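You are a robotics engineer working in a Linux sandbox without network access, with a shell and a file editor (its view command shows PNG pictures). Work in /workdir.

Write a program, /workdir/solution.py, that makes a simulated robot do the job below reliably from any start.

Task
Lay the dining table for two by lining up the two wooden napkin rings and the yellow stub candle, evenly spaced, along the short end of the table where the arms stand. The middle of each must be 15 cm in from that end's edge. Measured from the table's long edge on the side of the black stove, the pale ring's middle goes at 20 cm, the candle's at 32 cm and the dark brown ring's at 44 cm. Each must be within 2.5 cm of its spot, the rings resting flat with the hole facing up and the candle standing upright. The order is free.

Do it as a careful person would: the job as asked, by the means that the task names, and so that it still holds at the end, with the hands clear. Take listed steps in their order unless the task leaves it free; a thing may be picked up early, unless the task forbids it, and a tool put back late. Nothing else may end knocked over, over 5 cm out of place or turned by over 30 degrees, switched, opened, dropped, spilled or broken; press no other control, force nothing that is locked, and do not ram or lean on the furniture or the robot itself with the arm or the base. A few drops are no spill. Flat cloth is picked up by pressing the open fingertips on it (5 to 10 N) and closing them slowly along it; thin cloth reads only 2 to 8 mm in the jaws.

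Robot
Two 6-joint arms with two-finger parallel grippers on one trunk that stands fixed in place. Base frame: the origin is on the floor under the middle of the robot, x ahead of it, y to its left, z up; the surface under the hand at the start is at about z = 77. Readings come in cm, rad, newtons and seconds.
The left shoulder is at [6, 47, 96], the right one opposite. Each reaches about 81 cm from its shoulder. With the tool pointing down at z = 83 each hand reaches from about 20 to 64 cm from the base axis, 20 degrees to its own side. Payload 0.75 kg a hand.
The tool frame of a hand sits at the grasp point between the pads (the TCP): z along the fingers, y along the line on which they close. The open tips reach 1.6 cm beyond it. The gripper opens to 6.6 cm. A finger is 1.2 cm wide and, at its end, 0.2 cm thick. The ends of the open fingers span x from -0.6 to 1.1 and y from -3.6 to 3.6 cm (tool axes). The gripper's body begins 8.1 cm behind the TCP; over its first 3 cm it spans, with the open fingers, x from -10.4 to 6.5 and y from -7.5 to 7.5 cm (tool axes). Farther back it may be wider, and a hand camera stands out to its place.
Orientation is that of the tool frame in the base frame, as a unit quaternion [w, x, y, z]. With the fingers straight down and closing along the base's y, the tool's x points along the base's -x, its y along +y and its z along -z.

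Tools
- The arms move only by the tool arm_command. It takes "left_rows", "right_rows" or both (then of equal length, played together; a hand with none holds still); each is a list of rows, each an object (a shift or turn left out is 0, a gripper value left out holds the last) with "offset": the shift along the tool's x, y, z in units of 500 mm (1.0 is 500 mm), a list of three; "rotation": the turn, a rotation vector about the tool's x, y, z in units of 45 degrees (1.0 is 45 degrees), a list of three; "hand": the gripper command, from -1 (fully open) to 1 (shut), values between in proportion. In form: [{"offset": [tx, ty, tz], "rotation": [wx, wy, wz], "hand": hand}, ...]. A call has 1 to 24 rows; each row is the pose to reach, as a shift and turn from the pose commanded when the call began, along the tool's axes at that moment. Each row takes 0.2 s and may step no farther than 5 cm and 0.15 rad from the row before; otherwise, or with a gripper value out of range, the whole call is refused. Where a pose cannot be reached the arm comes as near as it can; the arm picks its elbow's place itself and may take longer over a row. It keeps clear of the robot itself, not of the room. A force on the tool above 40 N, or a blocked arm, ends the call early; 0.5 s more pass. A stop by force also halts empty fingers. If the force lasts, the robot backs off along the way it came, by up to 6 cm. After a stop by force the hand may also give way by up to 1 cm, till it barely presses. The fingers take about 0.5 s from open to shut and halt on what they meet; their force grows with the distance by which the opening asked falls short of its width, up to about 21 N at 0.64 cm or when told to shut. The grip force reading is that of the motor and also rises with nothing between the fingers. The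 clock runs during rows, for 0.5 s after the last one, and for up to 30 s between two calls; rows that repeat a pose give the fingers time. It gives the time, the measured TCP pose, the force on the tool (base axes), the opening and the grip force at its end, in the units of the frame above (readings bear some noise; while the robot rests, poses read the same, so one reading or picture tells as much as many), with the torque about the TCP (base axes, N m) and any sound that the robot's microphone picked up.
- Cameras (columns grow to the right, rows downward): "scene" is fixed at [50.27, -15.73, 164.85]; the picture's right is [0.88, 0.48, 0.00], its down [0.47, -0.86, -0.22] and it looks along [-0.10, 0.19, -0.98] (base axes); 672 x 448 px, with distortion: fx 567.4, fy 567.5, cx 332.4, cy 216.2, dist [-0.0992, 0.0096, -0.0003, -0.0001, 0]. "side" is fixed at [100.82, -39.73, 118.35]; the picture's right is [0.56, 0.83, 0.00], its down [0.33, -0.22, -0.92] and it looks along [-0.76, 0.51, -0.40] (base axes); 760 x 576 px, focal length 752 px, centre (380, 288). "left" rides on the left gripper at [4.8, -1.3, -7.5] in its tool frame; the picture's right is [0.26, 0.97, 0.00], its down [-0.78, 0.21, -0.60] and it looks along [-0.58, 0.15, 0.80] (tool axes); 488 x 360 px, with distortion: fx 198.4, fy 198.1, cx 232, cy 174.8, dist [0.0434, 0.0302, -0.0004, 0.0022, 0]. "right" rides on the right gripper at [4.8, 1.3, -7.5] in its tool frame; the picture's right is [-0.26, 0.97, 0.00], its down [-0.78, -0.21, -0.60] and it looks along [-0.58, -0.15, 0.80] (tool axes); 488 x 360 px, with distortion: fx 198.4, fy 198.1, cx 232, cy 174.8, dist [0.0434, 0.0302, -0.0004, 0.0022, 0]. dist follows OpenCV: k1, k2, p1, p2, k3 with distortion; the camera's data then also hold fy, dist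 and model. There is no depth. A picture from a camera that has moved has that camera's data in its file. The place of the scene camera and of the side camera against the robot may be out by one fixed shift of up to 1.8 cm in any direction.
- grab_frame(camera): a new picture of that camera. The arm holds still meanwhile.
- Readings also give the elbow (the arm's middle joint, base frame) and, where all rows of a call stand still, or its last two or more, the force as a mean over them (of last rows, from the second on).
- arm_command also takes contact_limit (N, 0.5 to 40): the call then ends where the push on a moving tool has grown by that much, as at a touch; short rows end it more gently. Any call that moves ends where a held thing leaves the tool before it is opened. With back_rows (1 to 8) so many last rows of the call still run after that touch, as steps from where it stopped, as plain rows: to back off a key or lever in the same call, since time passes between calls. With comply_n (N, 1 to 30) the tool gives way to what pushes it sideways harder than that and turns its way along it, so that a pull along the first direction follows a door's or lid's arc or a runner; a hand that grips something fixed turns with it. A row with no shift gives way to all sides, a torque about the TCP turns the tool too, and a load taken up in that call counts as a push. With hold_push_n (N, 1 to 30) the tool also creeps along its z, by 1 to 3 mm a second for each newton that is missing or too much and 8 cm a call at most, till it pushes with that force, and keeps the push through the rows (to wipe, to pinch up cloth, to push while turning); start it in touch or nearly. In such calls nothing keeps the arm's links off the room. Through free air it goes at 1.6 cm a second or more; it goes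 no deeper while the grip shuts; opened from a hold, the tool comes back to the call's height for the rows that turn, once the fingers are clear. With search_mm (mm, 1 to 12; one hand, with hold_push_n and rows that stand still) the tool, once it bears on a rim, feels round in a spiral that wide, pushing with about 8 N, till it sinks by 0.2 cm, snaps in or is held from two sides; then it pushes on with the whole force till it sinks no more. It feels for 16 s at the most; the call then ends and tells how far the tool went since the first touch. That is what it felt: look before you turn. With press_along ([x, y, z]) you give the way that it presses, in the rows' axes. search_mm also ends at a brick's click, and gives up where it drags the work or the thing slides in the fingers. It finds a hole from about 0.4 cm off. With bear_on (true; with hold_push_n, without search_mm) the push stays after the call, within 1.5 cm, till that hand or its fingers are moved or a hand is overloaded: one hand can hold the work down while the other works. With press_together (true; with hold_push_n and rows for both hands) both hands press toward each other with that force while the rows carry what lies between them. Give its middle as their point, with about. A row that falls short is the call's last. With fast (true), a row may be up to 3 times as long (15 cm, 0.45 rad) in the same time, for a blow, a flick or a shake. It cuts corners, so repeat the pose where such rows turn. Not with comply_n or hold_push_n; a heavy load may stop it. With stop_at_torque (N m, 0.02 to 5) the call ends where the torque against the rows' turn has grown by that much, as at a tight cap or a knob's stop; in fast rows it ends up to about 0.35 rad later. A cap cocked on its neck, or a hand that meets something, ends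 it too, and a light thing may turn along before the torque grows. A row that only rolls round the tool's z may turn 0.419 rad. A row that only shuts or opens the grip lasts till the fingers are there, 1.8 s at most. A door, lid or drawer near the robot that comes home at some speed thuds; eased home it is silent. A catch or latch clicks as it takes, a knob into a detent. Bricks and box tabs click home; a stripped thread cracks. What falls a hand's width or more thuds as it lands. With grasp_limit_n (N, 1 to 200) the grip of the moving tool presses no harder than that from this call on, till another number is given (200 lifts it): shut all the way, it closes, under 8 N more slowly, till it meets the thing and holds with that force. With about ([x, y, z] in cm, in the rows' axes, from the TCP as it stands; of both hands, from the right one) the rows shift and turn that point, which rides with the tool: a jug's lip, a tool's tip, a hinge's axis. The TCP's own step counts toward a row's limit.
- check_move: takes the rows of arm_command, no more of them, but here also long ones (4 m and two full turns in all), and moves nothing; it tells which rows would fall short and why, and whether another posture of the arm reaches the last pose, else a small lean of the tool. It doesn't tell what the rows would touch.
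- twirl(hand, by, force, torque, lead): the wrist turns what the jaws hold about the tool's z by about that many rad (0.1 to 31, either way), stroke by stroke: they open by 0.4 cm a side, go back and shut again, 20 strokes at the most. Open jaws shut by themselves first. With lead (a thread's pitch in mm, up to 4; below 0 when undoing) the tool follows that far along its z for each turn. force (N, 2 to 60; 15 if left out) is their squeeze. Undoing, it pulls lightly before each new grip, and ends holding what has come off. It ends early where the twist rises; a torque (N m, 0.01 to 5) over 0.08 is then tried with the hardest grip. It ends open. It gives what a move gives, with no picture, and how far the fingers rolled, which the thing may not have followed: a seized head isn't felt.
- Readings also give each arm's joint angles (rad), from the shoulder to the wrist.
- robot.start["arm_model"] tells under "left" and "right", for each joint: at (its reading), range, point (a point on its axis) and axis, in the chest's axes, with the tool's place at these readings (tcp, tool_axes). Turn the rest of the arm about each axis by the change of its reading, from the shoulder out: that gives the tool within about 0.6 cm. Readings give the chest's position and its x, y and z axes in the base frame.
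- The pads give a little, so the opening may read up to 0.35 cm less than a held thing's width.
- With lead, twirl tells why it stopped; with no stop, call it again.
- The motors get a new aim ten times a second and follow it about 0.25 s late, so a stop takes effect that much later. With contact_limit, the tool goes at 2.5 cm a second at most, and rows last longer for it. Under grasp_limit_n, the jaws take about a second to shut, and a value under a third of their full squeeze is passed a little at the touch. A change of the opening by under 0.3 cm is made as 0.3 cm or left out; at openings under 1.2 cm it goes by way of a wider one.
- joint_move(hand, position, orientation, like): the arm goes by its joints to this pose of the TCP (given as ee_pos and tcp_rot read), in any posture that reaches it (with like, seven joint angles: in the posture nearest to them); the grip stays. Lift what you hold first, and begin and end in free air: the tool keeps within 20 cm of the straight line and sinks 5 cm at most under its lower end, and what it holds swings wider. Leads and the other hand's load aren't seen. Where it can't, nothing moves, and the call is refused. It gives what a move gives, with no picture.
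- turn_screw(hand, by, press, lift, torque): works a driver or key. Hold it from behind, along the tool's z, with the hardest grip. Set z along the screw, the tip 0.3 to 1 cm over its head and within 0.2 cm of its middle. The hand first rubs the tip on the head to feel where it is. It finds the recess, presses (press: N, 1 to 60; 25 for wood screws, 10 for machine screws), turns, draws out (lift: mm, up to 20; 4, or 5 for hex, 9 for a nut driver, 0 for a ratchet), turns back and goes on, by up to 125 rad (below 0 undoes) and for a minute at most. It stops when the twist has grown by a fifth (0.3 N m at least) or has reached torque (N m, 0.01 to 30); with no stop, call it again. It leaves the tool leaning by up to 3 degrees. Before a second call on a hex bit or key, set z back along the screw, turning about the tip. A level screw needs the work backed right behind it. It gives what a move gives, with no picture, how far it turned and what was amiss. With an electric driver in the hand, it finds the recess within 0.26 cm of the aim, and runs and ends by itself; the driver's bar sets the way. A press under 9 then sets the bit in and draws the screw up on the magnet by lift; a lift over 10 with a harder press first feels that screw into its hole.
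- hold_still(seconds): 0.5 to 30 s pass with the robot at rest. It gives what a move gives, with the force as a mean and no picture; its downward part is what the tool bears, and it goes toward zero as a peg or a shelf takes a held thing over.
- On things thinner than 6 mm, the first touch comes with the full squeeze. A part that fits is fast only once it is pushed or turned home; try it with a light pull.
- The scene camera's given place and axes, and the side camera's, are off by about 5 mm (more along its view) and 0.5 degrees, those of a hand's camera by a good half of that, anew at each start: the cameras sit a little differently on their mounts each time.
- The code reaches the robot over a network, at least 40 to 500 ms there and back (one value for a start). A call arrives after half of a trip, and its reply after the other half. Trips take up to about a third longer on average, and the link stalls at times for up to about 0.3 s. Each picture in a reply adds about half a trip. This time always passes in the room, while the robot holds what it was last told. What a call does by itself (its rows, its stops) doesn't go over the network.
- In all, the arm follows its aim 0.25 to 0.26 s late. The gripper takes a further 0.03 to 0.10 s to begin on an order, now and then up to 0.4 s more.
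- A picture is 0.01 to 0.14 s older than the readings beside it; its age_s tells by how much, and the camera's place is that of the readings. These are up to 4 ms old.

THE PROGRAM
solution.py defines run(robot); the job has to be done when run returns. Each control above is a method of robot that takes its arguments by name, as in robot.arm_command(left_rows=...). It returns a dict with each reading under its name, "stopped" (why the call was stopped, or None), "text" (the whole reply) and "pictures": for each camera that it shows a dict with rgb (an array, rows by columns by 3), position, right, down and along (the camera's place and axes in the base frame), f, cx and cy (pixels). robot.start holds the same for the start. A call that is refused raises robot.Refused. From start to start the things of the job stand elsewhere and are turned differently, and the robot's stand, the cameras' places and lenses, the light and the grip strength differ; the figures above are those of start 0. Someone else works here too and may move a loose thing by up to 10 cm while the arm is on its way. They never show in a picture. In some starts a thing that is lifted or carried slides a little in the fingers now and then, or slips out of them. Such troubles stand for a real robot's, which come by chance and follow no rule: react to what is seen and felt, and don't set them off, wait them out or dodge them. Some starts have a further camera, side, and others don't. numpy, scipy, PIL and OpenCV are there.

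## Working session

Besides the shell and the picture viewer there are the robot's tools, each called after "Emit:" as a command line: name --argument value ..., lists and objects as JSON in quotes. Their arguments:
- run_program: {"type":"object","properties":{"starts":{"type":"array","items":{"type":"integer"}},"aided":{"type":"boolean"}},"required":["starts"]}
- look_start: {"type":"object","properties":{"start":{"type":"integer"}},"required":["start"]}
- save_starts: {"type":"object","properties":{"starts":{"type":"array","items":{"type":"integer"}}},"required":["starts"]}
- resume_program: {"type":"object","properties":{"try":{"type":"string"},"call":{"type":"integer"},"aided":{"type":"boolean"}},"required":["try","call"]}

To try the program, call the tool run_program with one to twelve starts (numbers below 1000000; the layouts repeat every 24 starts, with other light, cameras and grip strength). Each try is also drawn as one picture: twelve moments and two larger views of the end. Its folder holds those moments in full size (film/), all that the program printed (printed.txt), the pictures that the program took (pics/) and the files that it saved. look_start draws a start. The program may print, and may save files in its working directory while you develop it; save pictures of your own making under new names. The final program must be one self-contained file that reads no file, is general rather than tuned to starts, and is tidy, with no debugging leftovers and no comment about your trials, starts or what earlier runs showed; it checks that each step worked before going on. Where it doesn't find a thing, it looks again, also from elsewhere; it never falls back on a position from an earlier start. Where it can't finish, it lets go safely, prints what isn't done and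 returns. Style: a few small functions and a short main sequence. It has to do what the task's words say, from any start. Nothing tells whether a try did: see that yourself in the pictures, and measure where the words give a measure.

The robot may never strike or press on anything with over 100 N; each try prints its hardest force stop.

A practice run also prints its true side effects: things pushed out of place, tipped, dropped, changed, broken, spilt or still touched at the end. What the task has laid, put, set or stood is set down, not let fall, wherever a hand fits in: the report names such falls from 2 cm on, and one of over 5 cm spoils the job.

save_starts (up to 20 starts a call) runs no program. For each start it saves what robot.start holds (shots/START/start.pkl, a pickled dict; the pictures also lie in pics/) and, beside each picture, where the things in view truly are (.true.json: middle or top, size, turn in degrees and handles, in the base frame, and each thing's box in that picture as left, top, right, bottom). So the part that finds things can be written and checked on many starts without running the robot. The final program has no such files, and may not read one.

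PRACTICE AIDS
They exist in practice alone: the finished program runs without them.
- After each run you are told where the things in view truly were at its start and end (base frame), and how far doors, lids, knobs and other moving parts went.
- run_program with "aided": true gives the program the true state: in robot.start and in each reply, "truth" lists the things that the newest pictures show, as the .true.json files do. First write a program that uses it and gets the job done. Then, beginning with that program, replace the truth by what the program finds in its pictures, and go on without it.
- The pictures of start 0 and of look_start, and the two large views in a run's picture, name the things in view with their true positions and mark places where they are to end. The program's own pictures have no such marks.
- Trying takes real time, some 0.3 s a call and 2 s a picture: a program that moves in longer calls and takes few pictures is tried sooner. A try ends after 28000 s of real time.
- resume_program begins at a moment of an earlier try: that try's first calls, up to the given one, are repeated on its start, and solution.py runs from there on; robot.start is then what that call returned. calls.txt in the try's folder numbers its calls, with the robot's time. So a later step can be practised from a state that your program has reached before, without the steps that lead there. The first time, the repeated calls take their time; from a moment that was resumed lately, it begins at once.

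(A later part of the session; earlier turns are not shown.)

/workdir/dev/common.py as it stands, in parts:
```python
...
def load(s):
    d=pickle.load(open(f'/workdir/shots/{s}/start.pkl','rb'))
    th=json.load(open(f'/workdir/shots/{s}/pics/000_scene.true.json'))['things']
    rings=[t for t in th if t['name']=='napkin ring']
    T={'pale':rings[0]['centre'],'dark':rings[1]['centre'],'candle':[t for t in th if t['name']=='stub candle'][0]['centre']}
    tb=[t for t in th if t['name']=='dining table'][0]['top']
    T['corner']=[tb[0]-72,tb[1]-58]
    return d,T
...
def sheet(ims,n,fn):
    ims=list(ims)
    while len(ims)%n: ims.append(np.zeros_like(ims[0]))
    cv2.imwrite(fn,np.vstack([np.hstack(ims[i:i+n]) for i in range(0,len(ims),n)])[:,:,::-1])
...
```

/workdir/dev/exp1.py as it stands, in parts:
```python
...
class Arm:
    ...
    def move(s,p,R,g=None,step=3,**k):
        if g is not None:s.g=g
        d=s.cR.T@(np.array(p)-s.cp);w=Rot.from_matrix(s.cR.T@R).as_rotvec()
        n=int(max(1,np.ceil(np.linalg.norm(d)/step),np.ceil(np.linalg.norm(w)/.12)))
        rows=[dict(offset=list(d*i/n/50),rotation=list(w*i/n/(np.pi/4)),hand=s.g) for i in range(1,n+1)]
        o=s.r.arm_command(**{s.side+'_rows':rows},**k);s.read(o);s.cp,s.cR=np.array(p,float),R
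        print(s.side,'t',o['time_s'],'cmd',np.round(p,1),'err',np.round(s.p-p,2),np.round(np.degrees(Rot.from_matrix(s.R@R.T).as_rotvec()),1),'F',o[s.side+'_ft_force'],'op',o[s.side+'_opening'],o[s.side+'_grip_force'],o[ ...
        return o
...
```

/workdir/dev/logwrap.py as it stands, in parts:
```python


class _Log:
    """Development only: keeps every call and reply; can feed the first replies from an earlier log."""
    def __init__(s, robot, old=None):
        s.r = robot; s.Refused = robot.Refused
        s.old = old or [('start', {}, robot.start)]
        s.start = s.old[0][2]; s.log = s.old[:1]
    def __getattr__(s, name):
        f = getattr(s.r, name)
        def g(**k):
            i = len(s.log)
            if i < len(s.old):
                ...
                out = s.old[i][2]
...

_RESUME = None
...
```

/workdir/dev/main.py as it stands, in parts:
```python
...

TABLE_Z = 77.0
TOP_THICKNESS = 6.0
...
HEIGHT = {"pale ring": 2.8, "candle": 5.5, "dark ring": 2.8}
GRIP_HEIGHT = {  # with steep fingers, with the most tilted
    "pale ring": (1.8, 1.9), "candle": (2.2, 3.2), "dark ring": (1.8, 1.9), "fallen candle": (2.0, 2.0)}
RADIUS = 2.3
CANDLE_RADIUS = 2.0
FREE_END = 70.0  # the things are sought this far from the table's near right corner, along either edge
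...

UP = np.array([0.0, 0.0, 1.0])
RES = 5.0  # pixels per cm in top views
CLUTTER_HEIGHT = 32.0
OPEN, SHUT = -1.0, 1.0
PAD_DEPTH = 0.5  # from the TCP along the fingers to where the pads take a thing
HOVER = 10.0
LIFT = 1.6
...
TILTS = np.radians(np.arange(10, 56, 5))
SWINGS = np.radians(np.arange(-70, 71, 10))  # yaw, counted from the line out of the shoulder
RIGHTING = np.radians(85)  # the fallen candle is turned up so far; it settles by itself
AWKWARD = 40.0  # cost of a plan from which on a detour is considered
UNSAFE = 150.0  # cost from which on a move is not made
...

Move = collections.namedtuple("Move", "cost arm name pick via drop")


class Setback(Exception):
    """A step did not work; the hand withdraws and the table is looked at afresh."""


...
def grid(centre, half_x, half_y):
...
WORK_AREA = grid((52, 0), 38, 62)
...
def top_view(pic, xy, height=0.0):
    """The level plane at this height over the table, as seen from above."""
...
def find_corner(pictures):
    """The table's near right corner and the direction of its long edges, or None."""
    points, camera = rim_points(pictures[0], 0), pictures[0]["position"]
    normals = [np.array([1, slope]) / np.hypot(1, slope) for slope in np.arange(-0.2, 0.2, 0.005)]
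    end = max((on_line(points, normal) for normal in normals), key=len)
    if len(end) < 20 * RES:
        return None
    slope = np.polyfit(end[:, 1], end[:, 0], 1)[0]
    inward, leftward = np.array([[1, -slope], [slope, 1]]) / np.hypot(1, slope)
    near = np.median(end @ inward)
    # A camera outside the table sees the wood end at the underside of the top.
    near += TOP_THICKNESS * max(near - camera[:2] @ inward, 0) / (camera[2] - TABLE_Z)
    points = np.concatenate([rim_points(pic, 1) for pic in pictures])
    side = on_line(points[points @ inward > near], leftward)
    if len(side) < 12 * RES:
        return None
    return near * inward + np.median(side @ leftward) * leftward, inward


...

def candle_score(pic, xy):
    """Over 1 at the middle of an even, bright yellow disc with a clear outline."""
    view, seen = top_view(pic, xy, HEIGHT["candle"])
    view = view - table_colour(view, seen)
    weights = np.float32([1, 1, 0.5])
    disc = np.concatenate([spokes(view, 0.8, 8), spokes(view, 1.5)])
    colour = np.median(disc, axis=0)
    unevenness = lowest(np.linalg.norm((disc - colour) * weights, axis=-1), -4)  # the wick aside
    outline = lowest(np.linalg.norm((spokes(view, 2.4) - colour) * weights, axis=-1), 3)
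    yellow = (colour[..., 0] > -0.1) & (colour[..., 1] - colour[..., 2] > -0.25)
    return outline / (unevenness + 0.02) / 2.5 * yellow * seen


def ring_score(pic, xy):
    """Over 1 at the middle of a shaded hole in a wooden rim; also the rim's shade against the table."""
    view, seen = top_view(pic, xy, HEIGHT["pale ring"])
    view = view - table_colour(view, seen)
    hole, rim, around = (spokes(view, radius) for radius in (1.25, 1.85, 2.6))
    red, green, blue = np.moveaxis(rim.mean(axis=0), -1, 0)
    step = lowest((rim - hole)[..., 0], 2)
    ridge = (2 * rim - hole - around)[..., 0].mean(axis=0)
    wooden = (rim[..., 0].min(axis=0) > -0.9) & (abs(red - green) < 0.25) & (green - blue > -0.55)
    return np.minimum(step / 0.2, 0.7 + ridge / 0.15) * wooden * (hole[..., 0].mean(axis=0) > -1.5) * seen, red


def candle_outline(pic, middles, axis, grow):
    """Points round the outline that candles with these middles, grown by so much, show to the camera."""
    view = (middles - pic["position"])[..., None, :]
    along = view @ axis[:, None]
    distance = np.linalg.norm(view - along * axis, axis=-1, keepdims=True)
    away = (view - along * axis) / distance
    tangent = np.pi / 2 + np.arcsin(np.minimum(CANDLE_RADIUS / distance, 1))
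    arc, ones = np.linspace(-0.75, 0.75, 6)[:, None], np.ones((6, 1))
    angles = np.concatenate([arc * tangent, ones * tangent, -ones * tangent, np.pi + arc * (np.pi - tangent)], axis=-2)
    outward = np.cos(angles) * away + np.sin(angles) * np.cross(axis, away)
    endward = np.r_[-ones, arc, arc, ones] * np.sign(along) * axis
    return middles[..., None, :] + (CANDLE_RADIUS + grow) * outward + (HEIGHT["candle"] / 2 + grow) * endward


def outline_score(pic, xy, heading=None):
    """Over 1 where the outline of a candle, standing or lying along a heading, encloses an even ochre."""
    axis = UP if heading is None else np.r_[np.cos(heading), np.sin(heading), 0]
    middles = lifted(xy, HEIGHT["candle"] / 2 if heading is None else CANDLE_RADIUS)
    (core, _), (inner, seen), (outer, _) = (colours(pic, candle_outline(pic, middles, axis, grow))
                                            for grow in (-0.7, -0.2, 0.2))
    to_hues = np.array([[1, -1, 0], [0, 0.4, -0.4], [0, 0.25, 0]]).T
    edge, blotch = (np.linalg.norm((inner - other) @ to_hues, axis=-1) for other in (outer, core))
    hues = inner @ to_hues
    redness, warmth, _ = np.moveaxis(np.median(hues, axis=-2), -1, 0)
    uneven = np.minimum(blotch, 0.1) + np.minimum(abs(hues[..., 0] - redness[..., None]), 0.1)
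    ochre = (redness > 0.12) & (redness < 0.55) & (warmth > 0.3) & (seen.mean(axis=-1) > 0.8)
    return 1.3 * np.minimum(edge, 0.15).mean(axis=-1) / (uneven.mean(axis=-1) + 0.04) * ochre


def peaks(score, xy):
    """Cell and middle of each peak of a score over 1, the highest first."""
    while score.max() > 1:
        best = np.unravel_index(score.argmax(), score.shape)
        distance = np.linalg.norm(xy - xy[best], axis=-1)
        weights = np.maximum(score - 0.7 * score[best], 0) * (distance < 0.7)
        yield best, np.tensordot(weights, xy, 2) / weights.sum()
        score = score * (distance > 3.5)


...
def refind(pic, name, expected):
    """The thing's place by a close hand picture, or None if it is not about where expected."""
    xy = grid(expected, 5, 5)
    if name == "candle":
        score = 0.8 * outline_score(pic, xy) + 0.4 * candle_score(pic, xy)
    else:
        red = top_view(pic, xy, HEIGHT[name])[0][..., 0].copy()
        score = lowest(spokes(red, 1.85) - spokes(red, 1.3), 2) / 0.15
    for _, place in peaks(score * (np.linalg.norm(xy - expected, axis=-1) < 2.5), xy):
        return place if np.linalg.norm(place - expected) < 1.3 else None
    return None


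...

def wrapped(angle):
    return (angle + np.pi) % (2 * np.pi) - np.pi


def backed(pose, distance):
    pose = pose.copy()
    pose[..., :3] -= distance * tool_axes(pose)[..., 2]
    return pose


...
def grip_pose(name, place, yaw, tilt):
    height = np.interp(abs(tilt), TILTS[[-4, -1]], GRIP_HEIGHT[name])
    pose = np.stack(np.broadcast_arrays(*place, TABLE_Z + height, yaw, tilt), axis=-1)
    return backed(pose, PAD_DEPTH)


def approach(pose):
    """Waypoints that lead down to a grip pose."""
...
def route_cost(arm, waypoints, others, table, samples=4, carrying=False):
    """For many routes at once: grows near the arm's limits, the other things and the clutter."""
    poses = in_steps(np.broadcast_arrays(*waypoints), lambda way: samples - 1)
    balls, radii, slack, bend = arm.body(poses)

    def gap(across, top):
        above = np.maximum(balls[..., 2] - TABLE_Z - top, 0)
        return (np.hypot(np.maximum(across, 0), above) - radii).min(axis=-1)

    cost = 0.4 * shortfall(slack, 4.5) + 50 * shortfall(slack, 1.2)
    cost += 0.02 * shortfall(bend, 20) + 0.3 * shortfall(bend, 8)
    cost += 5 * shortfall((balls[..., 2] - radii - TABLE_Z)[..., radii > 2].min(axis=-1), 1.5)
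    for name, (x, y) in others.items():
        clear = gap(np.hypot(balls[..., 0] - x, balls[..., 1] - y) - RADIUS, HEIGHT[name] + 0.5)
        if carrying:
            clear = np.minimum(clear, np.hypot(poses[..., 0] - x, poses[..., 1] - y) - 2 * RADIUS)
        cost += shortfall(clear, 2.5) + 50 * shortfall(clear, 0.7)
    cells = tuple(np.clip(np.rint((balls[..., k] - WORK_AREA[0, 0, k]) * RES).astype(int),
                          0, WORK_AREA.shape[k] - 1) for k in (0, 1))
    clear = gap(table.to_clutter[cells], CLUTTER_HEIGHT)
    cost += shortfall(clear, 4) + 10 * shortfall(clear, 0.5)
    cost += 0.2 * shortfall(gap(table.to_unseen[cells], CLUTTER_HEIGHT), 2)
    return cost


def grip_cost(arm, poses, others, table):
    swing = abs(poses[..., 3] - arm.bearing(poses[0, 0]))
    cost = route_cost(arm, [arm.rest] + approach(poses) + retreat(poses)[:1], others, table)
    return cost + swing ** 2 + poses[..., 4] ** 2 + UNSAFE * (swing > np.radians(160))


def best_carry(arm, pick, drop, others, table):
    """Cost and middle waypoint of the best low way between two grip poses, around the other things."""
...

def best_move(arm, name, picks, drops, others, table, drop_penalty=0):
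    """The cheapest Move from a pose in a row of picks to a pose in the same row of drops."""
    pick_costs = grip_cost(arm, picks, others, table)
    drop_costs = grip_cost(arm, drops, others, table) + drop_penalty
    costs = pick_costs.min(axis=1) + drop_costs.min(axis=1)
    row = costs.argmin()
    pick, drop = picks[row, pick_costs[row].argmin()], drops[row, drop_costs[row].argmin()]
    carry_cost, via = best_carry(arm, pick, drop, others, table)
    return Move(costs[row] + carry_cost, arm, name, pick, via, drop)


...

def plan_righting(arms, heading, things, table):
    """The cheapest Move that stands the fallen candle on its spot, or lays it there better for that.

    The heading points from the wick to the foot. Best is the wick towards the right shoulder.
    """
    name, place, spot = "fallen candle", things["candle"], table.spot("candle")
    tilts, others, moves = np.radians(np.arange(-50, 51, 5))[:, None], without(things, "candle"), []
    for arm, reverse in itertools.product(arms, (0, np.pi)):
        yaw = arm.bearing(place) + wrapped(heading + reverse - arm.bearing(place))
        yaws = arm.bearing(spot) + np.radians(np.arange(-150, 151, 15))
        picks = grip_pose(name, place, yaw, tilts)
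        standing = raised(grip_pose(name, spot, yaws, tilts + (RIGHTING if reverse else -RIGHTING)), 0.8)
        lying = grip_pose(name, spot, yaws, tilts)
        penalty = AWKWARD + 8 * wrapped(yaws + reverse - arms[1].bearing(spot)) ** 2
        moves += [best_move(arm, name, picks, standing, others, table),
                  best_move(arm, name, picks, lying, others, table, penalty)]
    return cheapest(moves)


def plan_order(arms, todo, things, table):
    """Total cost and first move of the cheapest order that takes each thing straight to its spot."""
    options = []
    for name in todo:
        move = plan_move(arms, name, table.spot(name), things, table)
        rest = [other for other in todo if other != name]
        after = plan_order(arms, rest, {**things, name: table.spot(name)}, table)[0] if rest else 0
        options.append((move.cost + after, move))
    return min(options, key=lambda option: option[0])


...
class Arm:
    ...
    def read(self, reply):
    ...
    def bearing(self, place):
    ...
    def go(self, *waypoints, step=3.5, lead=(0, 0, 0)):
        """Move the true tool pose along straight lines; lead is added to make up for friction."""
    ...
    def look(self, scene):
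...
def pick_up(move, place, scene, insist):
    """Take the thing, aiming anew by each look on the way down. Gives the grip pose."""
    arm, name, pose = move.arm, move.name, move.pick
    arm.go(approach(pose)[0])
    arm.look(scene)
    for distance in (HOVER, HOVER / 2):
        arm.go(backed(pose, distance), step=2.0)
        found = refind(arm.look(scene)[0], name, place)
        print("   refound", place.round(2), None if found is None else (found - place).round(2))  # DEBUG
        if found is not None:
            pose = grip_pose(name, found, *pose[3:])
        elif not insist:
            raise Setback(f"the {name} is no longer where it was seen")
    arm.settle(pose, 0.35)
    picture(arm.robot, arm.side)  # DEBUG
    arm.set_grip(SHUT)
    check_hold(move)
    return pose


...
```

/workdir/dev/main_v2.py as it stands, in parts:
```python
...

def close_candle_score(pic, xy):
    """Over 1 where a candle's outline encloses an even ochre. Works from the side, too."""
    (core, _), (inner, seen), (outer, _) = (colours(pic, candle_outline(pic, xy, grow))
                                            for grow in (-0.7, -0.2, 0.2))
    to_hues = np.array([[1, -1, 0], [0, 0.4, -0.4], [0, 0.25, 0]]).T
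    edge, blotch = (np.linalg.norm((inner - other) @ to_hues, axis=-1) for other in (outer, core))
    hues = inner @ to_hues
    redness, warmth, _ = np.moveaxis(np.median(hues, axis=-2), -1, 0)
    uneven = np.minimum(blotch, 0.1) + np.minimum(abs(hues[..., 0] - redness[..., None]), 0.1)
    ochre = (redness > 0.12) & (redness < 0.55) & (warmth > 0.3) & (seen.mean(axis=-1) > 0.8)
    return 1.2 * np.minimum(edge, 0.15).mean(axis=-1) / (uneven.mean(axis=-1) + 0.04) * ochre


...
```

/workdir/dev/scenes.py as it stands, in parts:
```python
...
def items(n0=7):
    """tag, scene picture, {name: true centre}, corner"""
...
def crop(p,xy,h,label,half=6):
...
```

```bash
cd /workdir/dev; python3 score.py 11 12 | tail -16; grep -n "plan\|refound\|calibrated\|things" ../runs/015_start1034/dbg.txt | cut -c1-150 | sed -n 27,48p;  grep "^things" ../runs/015_start1033/dbg.txt | cut -c1-100 | tail -5; grep corner ../runs/015_start1033/dbg.txt
```

```text
011_start8 true [1.  0.4 1.3] bias [-0.44 -0.07] cam [ 58. -16. 166.]
011_start9 true [0.7 0.2 0.4] bias [-0.15  0.44] cam [ 46. -12. 165.]
012_start1 true [0.5 0.2 0.2] bias [-0.25  0.32] cam [ 54.   9. 166.]
012_start10 true [1.3 0.6 0.4] bias [-0.01  0.49] cam [ 25.   2. 167.]
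012_start12 true [0.9 0.2 0.8] bias [-0.21  0.36] cam [ 56.  -8. 163.]
012_start13 true [1.3 0.2 0.4] bias [-0.04  0.49] cam [ 61.  10. 165.]
012_start14 true [1.2 0.4 0.5] bias [-0.24  0.36] cam [ 52.   5. 163.]
012_start16 true [1.6 1.4 0.9] bias [-0.2   0.53] cam [ 36.   2. 166.]
012_start18 true [0.8 0.3 0.7] bias [-0.1   0.36] cam [ 61. -22. 164.]
012_start19 true [0.6 0.6 0.5] bias [-0.33  0.21] cam [ 52.  13. 166.]
012_start20 true [0.4 0.4 0.1] bias [-0.25  0.17] cam [ 42.  -6. 166.]
012_start21 true [0.6 0.7 1. ] bias [-0.37  0.13] cam [ 36.  12. 167.]
012_start4 true [0.5 0.6 0.3] bias [-0.37  0.27] cam [ 63.  -1. 196.]
012_start6 true [1.4 1.1 1.2] bias [0.13 0.82] cam [ 61.   4. 163.]
placement mean [[0.2, 0.3], [0.18, -0.01], [0.06, -0.04]] sd [[0.39, 0.32], [0.38, 0.29], [0.36, 0.37]]
bias mean [[-0.21, 0.49], [-0.26, 0.34], [-0.14, 0.21]] sd [[0.15, 0.14], [0.18, 0.2], [0.14, 0.3]]
76:   right calibrated True [ 0.29 -0.93  0.36] [ 0.1 -1.2  0.7]
85:things {'pale ring': [44.2, -19.8], 'dark ring': [44.0, 4.2], 'candle': [64.5, 16.2]} {'pale ring': 0.6, 'dark ring': 0.56, 'candle': 31.98}
86:plan 18.0 left candle [32. 55.] [-16.  55.] [57.  1.]
89:   left calibrated False [ 2.01  0.36 -0.64] [ 2.7  2.7 -2.1]
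91:   left calibrated False [ 2.01  0.36 -0.64] [ 2.7  2.7 -2.1]
92:   refound [64.49 16.16] None
97:things {'pale ring': [44.2, -19.8], 'dark ring': [44.1, 4.2], 'candle': [64.5, 16.1]} {'pale ring': 0.6, 'dark ring': 0.57, 'candle': 31.95}
98:plan 18.1 left candle [32. 55.] [-16.  55.] [57.  1.]
101:   left calibrated False [ 2.01  0.36 -0.64] [ 2.7  2.7 -2.1]
103:   left calibrated False [ 2.01  0.36 -0.64] [ 2.7  2.7 -2.1]
104:   refound [64.48 16.13] None
106:   left calibrated False [ 2.01  0.36 -0.64] [ 2.7  2.7 -2.1]
107:   refound [64.48 16.13] None
114:   left calibrated False [ 2.01  0.36 -0.64] [ 2.7  2.7 -2.1]
122:things {'pale ring': [44.2, -19.8], 'dark ring': [44.0, 4.2], 'candle': [45.7, -8.6]} {'pale ring': 0.59, 'dark ring': 0.57, 'candle': 1.83}
123:plan 0.1 right candle [44. 10.] [46. 10.] [45. -9.]
125:   right calibrated True [ 0.27 -0.88  0.4 ] [ 0.2 -1.4  0.1]
127:   right calibrated True [ 0.28 -0.89  0.36] [ 0.3 -1.4  0.4]
128:   refound [45.68 -8.64] [-0.2   0.05]
130:   right calibrated True [ 0.32 -0.92  0.33] [ 0.4 -1.3  0.6]
131:   refound [45.68 -8.64] [-0.1   0.04]
138:   right calibrated False [ 0.32 -0.92  0.33] [ 0.4 -1.3  0.6]
things {'pale ring': [42.9, -14.4], 'dark ring': [43.1, 9.7], 'candle': [35.8, -9.5]} {'pale ring': 
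things {'pale ring': [42.9, -14.4], 'dark ring': [43.1, 9.7], 'candle': [43.1, -3.9]} {'pale ring': 
things {'pale ring': [43.3, -14.7], 'dark ring': [43.1, 9.7], 'candle': [43.0, -3.9]} {'pale ring': 
things {'pale ring': [43.3, -14.7], 'dark ring': [43.3, 7.7], 'candle': [43.0, -3.9]} {'pale ring': 
things {'pale ring': [43.1, -14.9], 'dark ring': [43.3, 7.7], 'candle': [43.1, -3.9]} {'pale ring': 
corner [ 27.41 -35.41] [ 1.     -0.0083]
```

```bash
cd /workdir/dev; sed -n '2,5p;87,92p;99,116p' ../runs/015_start1034/dbg.txt | cut -c1-140; python3 - <<'E'
import pickle,numpy as np,cv2
from common import sheet
log=pickle.load(open('../runs/015_start1034/log.pkl','rb'))
ims=[]
for i,(n,k,o) in enumerate(log):
    if n=='grab_frame' and k['camera']=='left':
        im=o['pictures']['left']['rgb'].copy(); cv2.putText(im,f"{i}",(4,16),0,0.5,(0,255,255),1); ims.append(im)
    if n=='grab_frame' and k['camera']=='scene' and not ims: sc=cv2.resize(o['pictures']['scene']['rgb'],(488,360))
sheet([sc]+ims[2:7],3,'m1.png')
E
```

```text
   [4.2] left aim [  7.   19.4 105.6] err [ 0.09 -0.27 -0.28] rot [ 0.4 -0.5  0.4] F [1.1, -13.0, 4.0] op 6.6 j [-0.06  1.49  0.16] None
   right calibrated True [ 0.35 -0.65  0.55] [ 0.  -1.3  0. ]
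   [8.4] right aim [  8.6 -19.1 104.5] err [ 0.13  0.3  -0.42] rot [-0.6 -0.6 -0.6] F [2.1, 13.0, 2.5] op 6.6 j [0.01 1.5  0.01] None
   [12.2] right aim [ 32.6 -21.4 104.5] err [-0.46 -0.2   0.14] rot [ 0.2 -0.   0.4] F [-9.2, -8.8, -4.1] op 6.6 j [-0.16  1.25  0.63] None
   [134.9] left aim [53.3 11.5 94.3] err [-0.3  -0.12  0.15] rot [ 0.   0.6 -0.6] F [-14.5, 18.6, -1.4] op 6.6 j [-0.97  1.27  1.74] None
   [135.9] left aim [55.2 11.2 93.9] err [-0.31 -0.05  0.19] rot [-0.2  0.5 -0.4] F [-16.6, 22.4, -0.6] op 6.6 j [-0.98  1.38  1.72] None
   left calibrated False [ 2.01  0.36 -0.64] [ 2.7  2.7 -2.1]
   [138.2] left aim [55.2 11.2 86.9] err [-0.03 -0.27  0.67] rot [-0.7  0.2  0.1] F [2.9, -5.2, 4.3] op 6.6 j [-1.01  1.31  1.85] None
   left calibrated False [ 2.01  0.36 -0.64] [ 2.7  2.7 -2.1]
   refound [64.49 16.16] None
   [155.3] left aim [53.3 11.5 94.3] err [-0.37 -0.13  0.13] rot [-0.3  0.5 -0.4] F [-15.0, 18.6, -0.6] op 6.6 j [-0.97  1.27  1.74] None
   [156.4] left aim [55.2 11.2 93.9] err [-0.31 -0.22  0.11] rot [-0.6  0.5 -0.6] F [-17.7, 21.8, -0.9] op 6.6 j [-0.98  1.38  1.72] None
   left calibrated False [ 2.01  0.36 -0.64] [ 2.7  2.7 -2.1]
   [158.6] left aim [55.2 11.2 86.9] err [-0.03 -0.32  0.74] rot [-0.9  0.   0. ] F [2.6, -5.7, 5.0] op 6.6 j [-1.01  1.3   1.85] None
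   left calibrated False [ 2.01  0.36 -0.64] [ 2.7  2.7 -2.1]
   refound [64.48 16.13] None
   [160.7] left aim [58.7 13.4 84. ] err [-0.3  -0.15  0.17] rot [-0.2  0.4  0.3] F [-18.9, 20.1, 5.0] op 6.6 j [-1.03  1.24  1.84] None
   left calibrated False [ 2.01  0.36 -0.64] [ 2.7  2.7 -2.1]
   refound [64.48 16.13] None
   [163.4] left aim [62.1 15.5 81.1] err [-0.24 -0.12  0.17] rot [-0.   0.4  0.3] F [-22.2, 20.9, 6.1] op 6.6 j [-1.04  1.18  1.8 ] None
   [165.9] left aim [62.1 15.5 81.1] err [-0.09 -0.2   0.17] rot [-0.3  0.5 -0. ] F [-7.4, 5.3, 4.4] op 4.0 j [-1.04  1.18  1.79] None
   [167.6] left aim [62.1 15.5 85. ] err [-0.33  0.   -2.54] rot [ 0.8  1.7 -0.3] F [24.4, -22.9, -10.1] op 4.0 j [-1.02  1.2   1.75] None
   [173.3] left aim [54.8  0.9 82.7] err [0.14 0.23 0.1 ] rot [0.1 0.2 0.6] F [-10.9, 18.0, 3.5] op 4.0 j [-1.08  1.04  1.68] None
   [179.0] left aim [41.5 -8.6 84.9] err [ 0.14  0.61 -2.45] rot [2.2 1.  0.6] F [9.4, -26.1, -10.7] op 4.0 j [-1.21  0.84  1.74] None
   lift 1.37 2.54
   left calibrated False [ 2.01  0.36 -0.64] [ 2.7  2.7 -2.1]
   [181.4] left aim [41.4 -9.  81.5] err [0.19 0.43 0.1 ] rot [0.6 0.  0.4] F [-8.2, 22.0, 6.5] op 4.0 j [-1.25  0.83  1.8 ] None
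   [182.7] left aim [41.4 -9.  80.6] err [0.26 0.25 0.46] rot [ 0.2 -0.2  0.4] F [-8.9, 19.9, 9.5] op 4.04 j [-1.27  0.83  1.82] None
```

View /workdir/dev/m1.png

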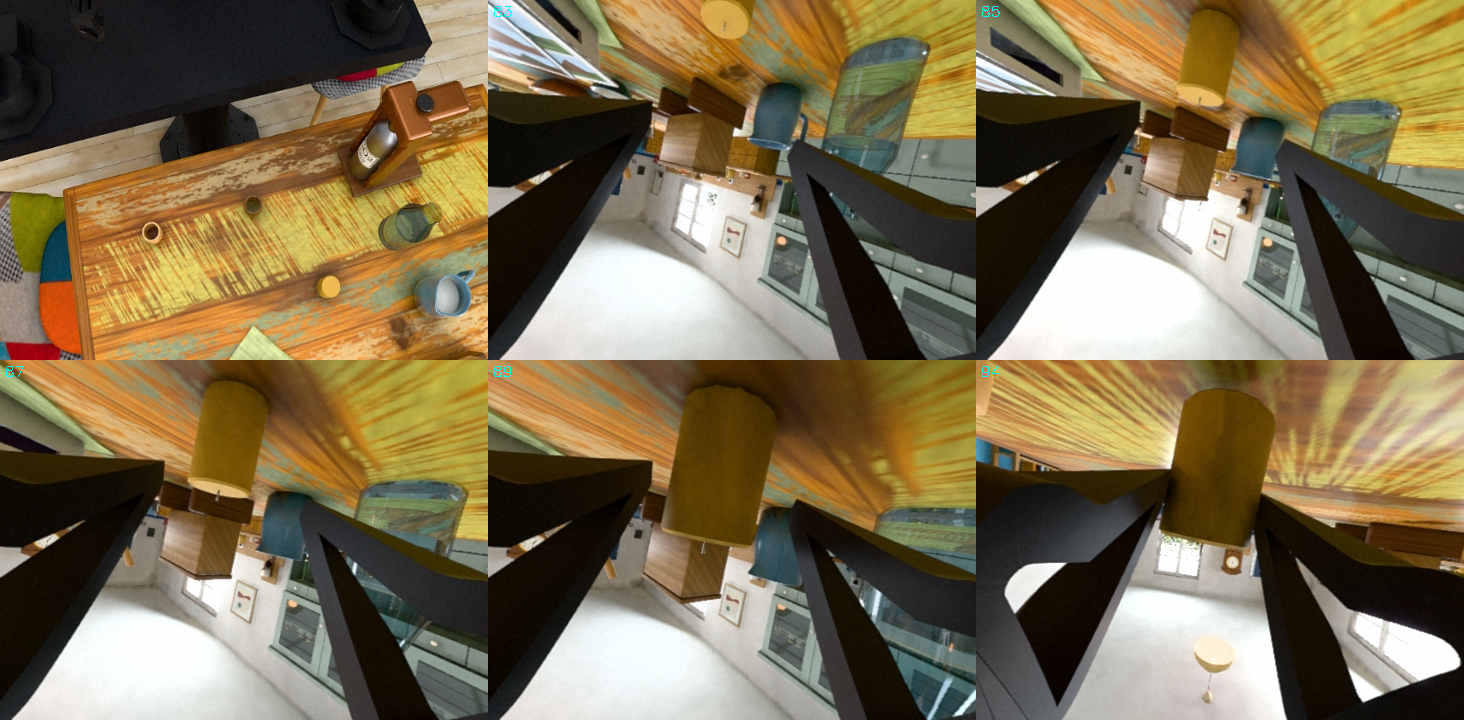

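```bash
cd /workdir/dev; python3 - <<'E'
import pickle,numpy as np,cv2
from common import sheet
ims=[]
for s in (1042,1046,1051):
    log=pickle.load(open(f'../runs/015_start{s}/log.pkl','rb'))
    P=[(i,o['pictures']['left']['rgb']) for i,(n,k,o) in enumerate(log) if n=='grab_frame' and k['camera']=='left']
    for i,im in P[-2:]:
        im=im[:260,100:400].copy(); cv2.putText(im,f"{s} {i}",(4,16),0,0.5,(0,255,255),1); ims.append(im)
sheet(ims[0::2]+ims[1::2],3,'m1.png')
E
grep -A16 "^plan.*candle" ../runs/015_start1051/dbg.txt | tail -9 | cut -c1-130; grep -A18 "^plan.*left candle" ../runs/015_start1042/dbg.txt | tail -9 | cut -c1-130; grep "^things" ../runs/015_start1042/dbg.txt | tail -2 | cut -c80-
```

```text
   refound [62.19 12.69] [0.16 0.15]
   [100.7] left aim [62.  12.3 79. ] err [-0.26 -0.33  0.22] rot [-0.6  0.5 -0.1] F [-20.1, 14.2, 4.4] op 6.6 j [-0.47  0.71  0.94
   [101.5] left aim [62.2 12.6 78.8] err [-0.15 -0.27  0.25] rot [-0.6  0.5  0. ] F [-18.9, 13.5, 4.4] op 6.6 j [-0.47  0.71  0.93
   [103.3] left aim [62.2 12.6 78.8] err [-0.12 -0.26  0.25] rot [-0.6  0.5  0. ] F [-13.9, 10.2, 5.3] op 4.02 j [-0.47  0.71  0.9
   [105.0] left aim [62.  12.3 82.9] err [-0.58  0.37 -3.01] rot [1.1 2.6 0.4] F [0.0, 0.9, -9.0] op 4.02 j [-0.44  0.78  0.89] No
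   [110.4] left aim [49.2  2.2 82.9] err [-0.03  0.42 -1.83] rot [1.3 1.2 0.6] F [14.6, -16.0, -6.8] op 4.04 j [-0.24  0.44  0.42]
   [113.9] left aim [42.8 -2.8 80.6] err [ 0.47 -0.02  0.86] rot [-0.7 -0.4  0.4] F [-0.9, 4.6, 6.8] op 3.96 j [ 0.06  0.35 -0.03]
   lift 2.46 3.0
   left calibrated True [-0.19  0.22  0.14] [ 2.1 -1.1 -1.1]
   [98.8] left aim [49.4 20.7 79.6] err [-0.36 -0.05  0.21] rot [-0.4  0.5  0.5] F [-11.8, 8.8, 4.1] op 6.6 j [-0.64  0.73  1.48] 
   [101.0] left aim [49.4 20.7 79.6] err [-0.25 -0.15  0.21] rot [-0.5  0.3  0.1] F [-9.6, 7.1, 4.8] op 4.06 j [-0.65  0.73  1.48]
   [102.7] left aim [49.  20.6 83.7] err [-0.46  0.45 -1.84] rot [0.8 1.8 0.2] F [0.5, 0.4, -10.9] op 4.06 j [-0.6   0.8   1.41] N
   [108.3] left aim [50.8  5.3 83.6] err [-0.3   0.51 -1.7 ] rot [1.  1.4 0.4] F [-5.9, 6.1, -5.9] op 3.95 j [-0.3   0.79  0.56] N
   [112.6] left aim [43.3 -4.1 81.4] err [0.11 0.2  0.14] rot [0.1 0.2 0.2] F [-14.7, 20.8, 0.8] op 3.95 j [-0.06  0.77  0.01] Non
   lift 1.74 1.84
   left calibrated False [ 0.17  1.9  -0.14] [-2.1  2.4  2.8]
   [114.1] left aim [43.3 -4.2 80.2] err [0.31 0.07 1.09] rot [-0.3 -0.1  0.1] F [-12.9, 18.1, 9.8] op 3.96 j [-0.06  0.76  0.01] 
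   [115.2] left aim [43.3 -4.2 79.3] err [ 0.44 -0.22  1.97] rot [-1.2 -0.5  0. ] F [-9.0, 13.6, 14.2] op 3.95 j [-0.06  0.74  0.0
-2.9]} {'pale ring': 0.75, 'dark ring': 0.17, 'candle': 1.35}
-1.7]} {'pale ring': 0.75, 'dark ring': 0.17, 'candle': 0.7}
```

View /workdir/dev/m1.png

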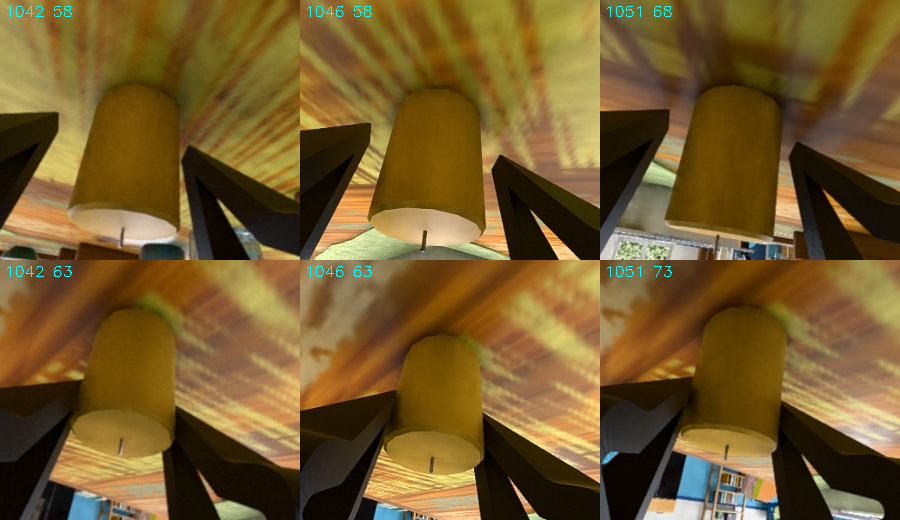

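```bash
cd /workdir/dev; cp main.py main_v4.py; python3 - <<'E'
s=open('main.py').read(); v2=open('main_v2.py').read()
def rep(a,b,n=1):
    global s
    assert s.count(a)>=1,a
    if n: assert s.count(a)==n,(a,s.count(a))
    s=s.replace(a,b)
def between(t,a,b): return t[t.index(a):t.index(b)]
# constants
rep(between(s,'TABLE_Z = 77.0','UP = np.array'),'''Kind = collections.namedtuple("Kind", "height radius grip_heights pad_depth")
Move = collections.namedtuple("Move", "cost arm name pick via drop")

# Grip heights are for steep fingers and for the most tilted; pad_depth is from the TCP along them.
RING = Kind(height=2.8, radius=2.3, grip_heights=(2.0, 2.1), pad_depth=0.0)
CANDLE = Kind(height=5.5, radius=2.0, grip_heights=(2.2, 3.2), pad_depth=0.5)
KIND = {"pale ring": RING, "candle": CANDLE, "dark ring": RING}
FROM_SIDE = {"pale ring": 20.0, "candle": 32.0, "dark ring": 44.0}
INSET = 15.0
TOLERANCE = 2.5
GOOD_ENOUGH = 1.2

TABLE_Z = 77.0
TOP_THICKNESS = 6.0
EDGE_LOSS = 0.4  # the pictures show the long edge this much too far in
FREE_END = 70.0  # the things are sought this far from the table's near right corner, along either edge
''')
rep('UP = np.array([0.0, 0.0, 1.0])\nRES = 5.0  # pixels per cm in top views\nCLUTTER_HEIGHT = 32.0\n','CLUTTER_HEIGHT = 32.0\nRES = 5.0  # pixels per cm in top views\n\n')
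rep('PAD_DEPTH = 0.5  # from the TCP along the fingers to where the pads take a thing\n','')
rep('RIGHTING = np.radians(85)  # the fallen candle is turned up so far; it settles by itself\n','')
rep('\n\nMove = collections.namedtuple("Move", "cost arm name pick via drop")\n\n\nclass Setback','\n\nclass Setback')
# standing candle only
rep(between(s,'def candle_outline','def peaks'),between(v2,'def candle_outline','def peaks').replace('close_candle_score','outline_score'))
rep(between(s,'def plan_righting','def plan_order'),'')
rep(between(s,'def wrapped','def backed'),'')
rep('0.8 * outline_score(pic, xy) + 0.4 * candle_score(pic, xy)','0.9 * outline_score(pic, xy) + 0.4 * disc_score(pic, xy)')
rep('candle_score','disc_score',0)
rep('HEIGHT["candle"]','CANDLE.height',0); rep('HEIGHT["pale ring"]','RING.height',0); rep('CANDLE_RADIUS','CANDLE.radius',0)
rep('top_view(pic, xy, HEIGHT[name])','top_view(pic, xy, RING.height)')
rep('''    height = np.interp(abs(tilt), TILTS[[-4, -1]], GRIP_HEIGHT[name])''','''    height = np.interp(tilt, TILTS[[-4, -1]], KIND[name].grip_heights)''')
rep('backed(pose, PAD_DEPTH)','backed(pose, KIND[name].pad_depth)')
rep('- RADIUS, HEIGHT[name] + 0.5)','- RING.radius, KIND[name].height + 0.5)')
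rep('- 2 * RADIUS)','- 2 * RING.radius)')
rep('np.median(side @ leftward) * leftward, inward','(np.median(side @ leftward) - EDGE_LOSS) * leftward, inward')
rep(' + UNSAFE * (swing > np.radians(160))','')
rep(between(s,'def best_move','def plan_order'),'''def best_move(arm, name, target, things, table):
    """This arm's cheapest Move of a thing to a target. The tilt is kept, so that the thing stays level."""
    others = {other: place for other, place in things.items() if other != name}
    picks, drops = (grip_pose(name, place, arm.bearing(place) + SWINGS, TILTS[:, None])
                    for place in (things[name], target))
    pick_costs, drop_costs = (grip_cost(arm, poses, others, table) for poses in (picks, drops))
    costs = pick_costs.min(axis=1) + drop_costs.min(axis=1)
    tilt = costs.argmin()
    pick, drop = picks[tilt, pick_costs[tilt].argmin()], drops[tilt, drop_costs[tilt].argmin()]
    carry_cost, via = best_carry(arm, pick, drop, others, table)
    return Move(costs[tilt] + carry_cost, arm, name, pick, via, drop)


def plan_move(arms, name, target, things, table):
    return min((best_move(arm, name, target, things, table) for arm in arms), key=lambda move: move.cost)


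''')
rep('''    arm.go(approach(pose)[0])
    arm.look(scene)
''','''    for share in (0.6, 1.0):  # part of the way out the camera sees more of the table
        arm.go(arm.rest + share * (approach(pose)[0] - arm.rest))
        arm.look(scene)
''')
open('main.py','w').write(s)
E
python3 -m pyflakes main.py 2>/dev/null; grep -n "HEIGHT\[\|UP\b\|RADIUS" main.py; sed -n 1,55p main.py; cat > t29.py <<'E'
from scenes import *
ims=[]
for tag,p,T,c in items(13):
    if ':' in tag and 'start54' in tag or tag in ('40','99'):
        xy=grid(T['candle'][:2],3,3); ims.append(crop(p,T['candle'][:2],5.5,tag[-10:]+f" {disc_score(p,WORK_AREA)[np.linalg.norm(WORK_AREA-T['candle'][:2],axis=-1)<2].max():.2f}")); print(tag,T['candle'])
sheet([cv2.resize(i,None,fx=2,fy=2) for i in ims],5,'m1.png')
E
python3 t29.py
```

```text
"""Line up two napkin rings and a candle along the near end of the dining table.

All places are in cm, in the frame of the scene camera's picture of the table top. A hand
finds its true pose in that frame by matching the wood grain in its own picture to that
picture. A tool pose is (x, y, z, yaw, tilt): the jaws close along a level line, and the
fingers lean from straight down by tilt towards the compass direction yaw.
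"""
import collections
import itertools

import cv2
import numpy as np
from scipy.optimize import least_squares
from scipy.spatial.transform import Rotation

Kind = collections.namedtuple("Kind", "height radius grip_heights pad_depth")
Move = collections.namedtuple("Move", "cost arm name pick via drop")

# Grip heights are for steep fingers and for the most tilted; pad_depth is from the TCP along them.
RING = Kind(height=2.8, radius=2.3, grip_heights=(2.0, 2.1), pad_depth=0.0)
CANDLE = Kind(height=5.5, radius=2.0, grip_heights=(2.2, 3.2), pad_depth=0.5)
KIND = {"pale ring": RING, "candle": CANDLE, "dark ring": RING}
FROM_SIDE = {"pale ring": 20.0, "candle": 32.0, "dark ring": 44.0}
INSET = 15.0
TOLERANCE = 2.5
GOOD_ENOUGH = 1.2

TABLE_Z = 77.0
TOP_THICKNESS = 6.0
EDGE_LOSS = 0.4  # the pictures show the long edge this much too far in
FREE_END = 70.0  # the things are sought this far from the table's near right corner, along either edge
CLUTTER_HEIGHT = 32.0
RES = 5.0  # pixels per cm in top views

OPEN, SHUT = -1.0, 1.0
HOVER = 10.0
LIFT = 1.6
SAG = 2.3  # how far friction keeps a hand under its command while the shoulder rises
TILTS = np.radians(np.arange(10, 56, 5))
SWINGS = np.radians(np.arange(-70, 71, 10))  # yaw, counted from the line out of the shoulder
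AWKWARD = 40.0  # cost of a plan from which on a detour is considered
UNSAFE = 150.0  # cost from which on a move is not made
# The open gripper as balls (x, y, z, radius) in the tool frame.
GRIPPER = np.array(
    [(0.2, side * y, z, r) for side in (-1, 1)
     for y, z, r in ((3.5, 1.0, 0.8), (4.0, -1.0, 1.3), (4.7, -3.5, 2.0), (5.0, -6.0, 2.2),
                     (5.3, -9.5, 2.6), (1.8, -9.5, 2.6))]
    + [(5.0, 0, -8.2, 2.2), (-7.5, 0, -10.5, 3.3), (0, 0, -14.5, 3.3)])


class Setback(Exception):
    """A step did not work; the hand withdraws and the table is looked at afresh."""


# ---------------------------------------------------------------- pictures
40 [43.2, 7.3, 79.7]
99 [43.8, 12.3, 79.7]
013_start54:3 [54.7, 18.6, 79.7]
013_start54:7 [54.7, 18.6, 79.7]
013_start54:14 [54.2, 14.5, 79.7]
```

View /workdir/dev/m1.png

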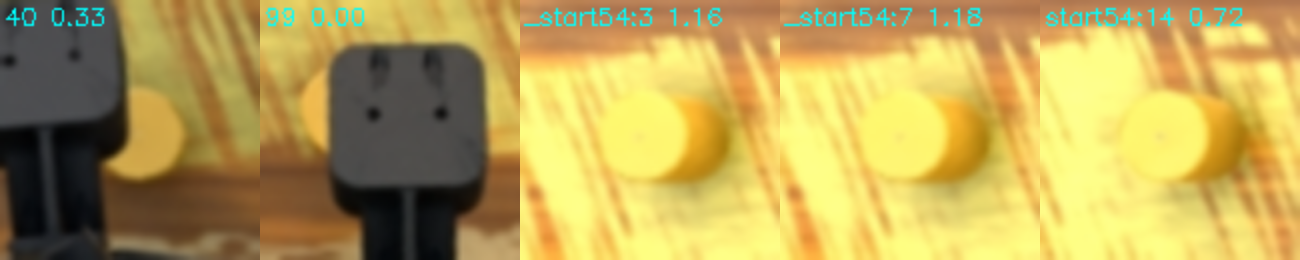

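```bash
cd /workdir/dev; cat > exp_blind.py <<'E'


_things_in = things_in
def things_in(pic, table):
    """Practice only: the scene picture finds nothing."""
    seen = _things_in(pic, table)
    print("   seen by", "scene" if pic["position"][2] > 140 else "hand", {k: v.round(1).tolist() for k, v in seen.items()})
    return {} if pic["position"][2] > 140 else seen
E
cat main.py exp_blind.py logwrap.py > ../solution.py; python3 -c "import ast;ast.parse(open('../solution.py').read())"
```

```text
(no output)
```

Emit:
run_program --starts '[54,26,46,70]' --aided true

```text
start 54: the program ran to its end; ended at 186 s after 106 calls; force stops 0; side effects: none; picture: runs/016_start54/film.png
truly, at the start (base frame, cm): napkin ring middle [42.6, 10.1, 78.4], turned 176.0 degrees; dining table top [100.0, 23.0, 77.0], turned 90.0 degrees; stub candle middle [54.7, 18.6, 79.7], turned 161.0 degrees; napkin ring middle [50.4, 6.3, 78.4], turned -65.0 degrees; gas button middle [41.0, 41.0, 107.7], slid to -0.0 (shut 0.0, open 0.4); gas cylinder middle [41.0, 38.0, 90.7], turned 0.0 degrees; soda maker middle [41.0, 43.5, 92.0], turned -180.0 degrees; soda maker seal middle [41.0, 48.3, 102.1], slid to 0.0 (shut 0.0, open 2.2)
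truly, at the end (base frame, cm): napkin ring middle [42.6, -15.2, 78.4], turned 156.0 degrees; dining table top [100.0, 23.0, 77.0], turned 90.0 degrees; stub candle middle [42.5, -3.6, 79.7], turned 90.0 degrees; napkin ring middle [43.1, 8.3, 78.4], turned -75.0 degrees; gas button middle [41.0, 41.0, 107.7], slid to -0.0 (shut 0.0, open 0.4); gas cylinder middle [41.0, 38.0, 90.7], turned 0.0 degrees; soda maker middle [41.0, 43.5, 92.0], turned -180.0 degrees
truly, parts that move: gas button slides from 0 (shut) to 4 (open) mm: -0 at the start, -0 to -0 on the way, -0 at the end; soda maker seal slides from 0 (shut) to 22 (open) mm: 0 at the start, 0 to 0 on the way, 0 at the end

start 26: the program ran to its end; ended at 231 s after 134 calls; force stops 0; side effects: none; picture: runs/016_start26/film.png
truly, at the start (base frame, cm): napkin ring middle [56.4, 0.1, 78.4], turned 107.0 degrees; dining table top [100.0, 18.0, 77.0], turned 90.0 degrees; stub candle middle [63.7, 16.9, 79.7], turned 61.0 degrees; napkin ring middle [59.3, -8.7, 78.4], turned -15.0 degrees; gas cylinder middle [41.0, 32.9, 90.7], turned 1.0 degrees; gas button middle [41.0, 35.9, 107.7], slid to -0.0 (shut 0.0, open 0.4); soda maker middle [40.9, 38.4, 92.0], turned -178.0 degrees; soda maker seal middle [40.8, 43.2, 102.1], slid to 0.0 (shut 0.0, open 2.2); soda flask middle [57.0, 36.0, 87.0], turned 90.0 degrees
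truly, at the end (base frame, cm): napkin ring middle [43.4, -19.7, 78.4], turned -171.0 degrees; dining table top [100.0, 18.0, 77.0], turned 90.0 degrees; stub candle middle [63.7, 16.9, 79.7], turned 61.0 degrees; napkin ring middle [42.9, 5.0, 78.4], turned -50.0 degrees; gas button middle [41.0, 35.9, 107.7], slid to -0.0 (shut 0.0, open 0.4); soda maker middle [40.9, 38.4, 92.0], turned -178.0 degrees; gas cylinder middle [41.0, 32.9, 90.7], turned 1.0 degrees; soda maker seal middle [40.8, 43.2, 102.1], slid to 0.0 (shut 0.0, open 2.2)
truly, parts that move: gas button slides from 0 (shut) to 4 (open) mm: -0 at the start, -0 to -0 on the way, -0 at the end; soda maker seal slides from 0 (shut) to 22 (open) mm: 0 at the start, 0 to 0 on the way, 0 at the end

start 46: the program ran to its end; ended at 173 s after 99 calls; force stops 0; side effects: none; picture: runs/016_start46/film.png
truly, at the start (base frame, cm): napkin ring middle [48.4, -8.1, 78.4], turned -156.0 degrees; dining table top [105.0, 18.0, 77.0], turned 90.0 degrees; stub candle middle [57.0, -2.0, 79.7], turned -100.0 degrees; napkin ring middle [60.1, -11.2, 78.4], turned 167.0 degrees; gas cylinder middle [46.0, 33.0, 90.7], turned 0.0 degrees; gas button middle [46.0, 36.0, 107.7], slid to -0.0 (shut 0.0, open 0.4); soda maker middle [46.0, 38.5, 92.0], turned -180.0 degrees; soda maker seal middle [46.0, 43.3, 102.1], slid to 0.0 (shut 0.0, open 2.2); soda flask middle [62.0, 36.0, 87.0], turned 90.0 degrees
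truly, at the end (base frame, cm): napkin ring middle [48.7, -19.8, 78.4], turned -176.0 degrees; dining table top [105.0, 18.0, 77.0], turned 90.0 degrees; stub candle middle [48.1, -8.0, 79.7], turned -136.0 degrees; napkin ring middle [48.0, 3.9, 78.4], turned 175.0 degrees; gas button middle [46.0, 36.0, 107.7], slid to -0.0 (shut 0.0, open 0.4); soda maker middle [46.0, 38.5, 92.0], turned -180.0 degrees; gas cylinder middle [46.0, 33.0, 90.7], turned 0.0 degrees; soda maker seal middle [46.0, 43.3, 102.1], slid to 0.0 (shut 0.0, open 2.2)
truly, parts that move: gas button slides from 0 (shut) to 4 (open) mm: -0 at the start, -0 to -0 on the way, -0 at the end; soda maker seal slides from 0 (shut) to 22 (open) mm: 0 at the start, 0 to 0 on the way, 0 at the end

start 70: the program ran to its end; ended at 245 s after 140 calls; force stops 0; side effects: none; picture: runs/016_start70/film.png
truly, at the start (base frame, cm): napkin ring middle [48.4, -8.1, 78.4], turned -156.0 degrees; dining table top [105.0, 18.0, 77.0], turned 90.0 degrees; stub candle middle [57.0, -2.0, 79.7], turned -100.0 degrees; napkin ring middle [60.1, -11.2, 78.4], turned 167.0 degrees; gas cylinder middle [46.0, 33.0, 90.7], turned 0.0 degrees; soda maker middle [46.0, 38.5, 92.0], turned -180.0 degrees; soda flask middle [62.0, 36.0, 87.0], turned 90.0 degrees
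truly, at the end (base frame, cm): napkin ring middle [47.8, -19.7, 78.4], turned -176.0 degrees; dining table top [105.0, 18.0, 77.0], turned 90.0 degrees; stub candle middle [47.8, -7.7, 79.7], turned -139.0 degrees; napkin ring middle [47.3, 4.0, 78.4], turned -169.0 degrees; soda maker middle [46.0, 38.5, 92.0], turned -180.0 degrees; gas cylinder middle [46.0, 33.0, 90.7], turned 0.0 degrees
truly, parts that move: soda maker seal slides from 0 (shut) to 22 (open) mm: 0 at the start, 0 to 0 on the way, 0 at the end; gas button slides from 0 (shut) to 4 (open) mm: -0 at the start, -0 to -0 on the way, -0 at the end
```

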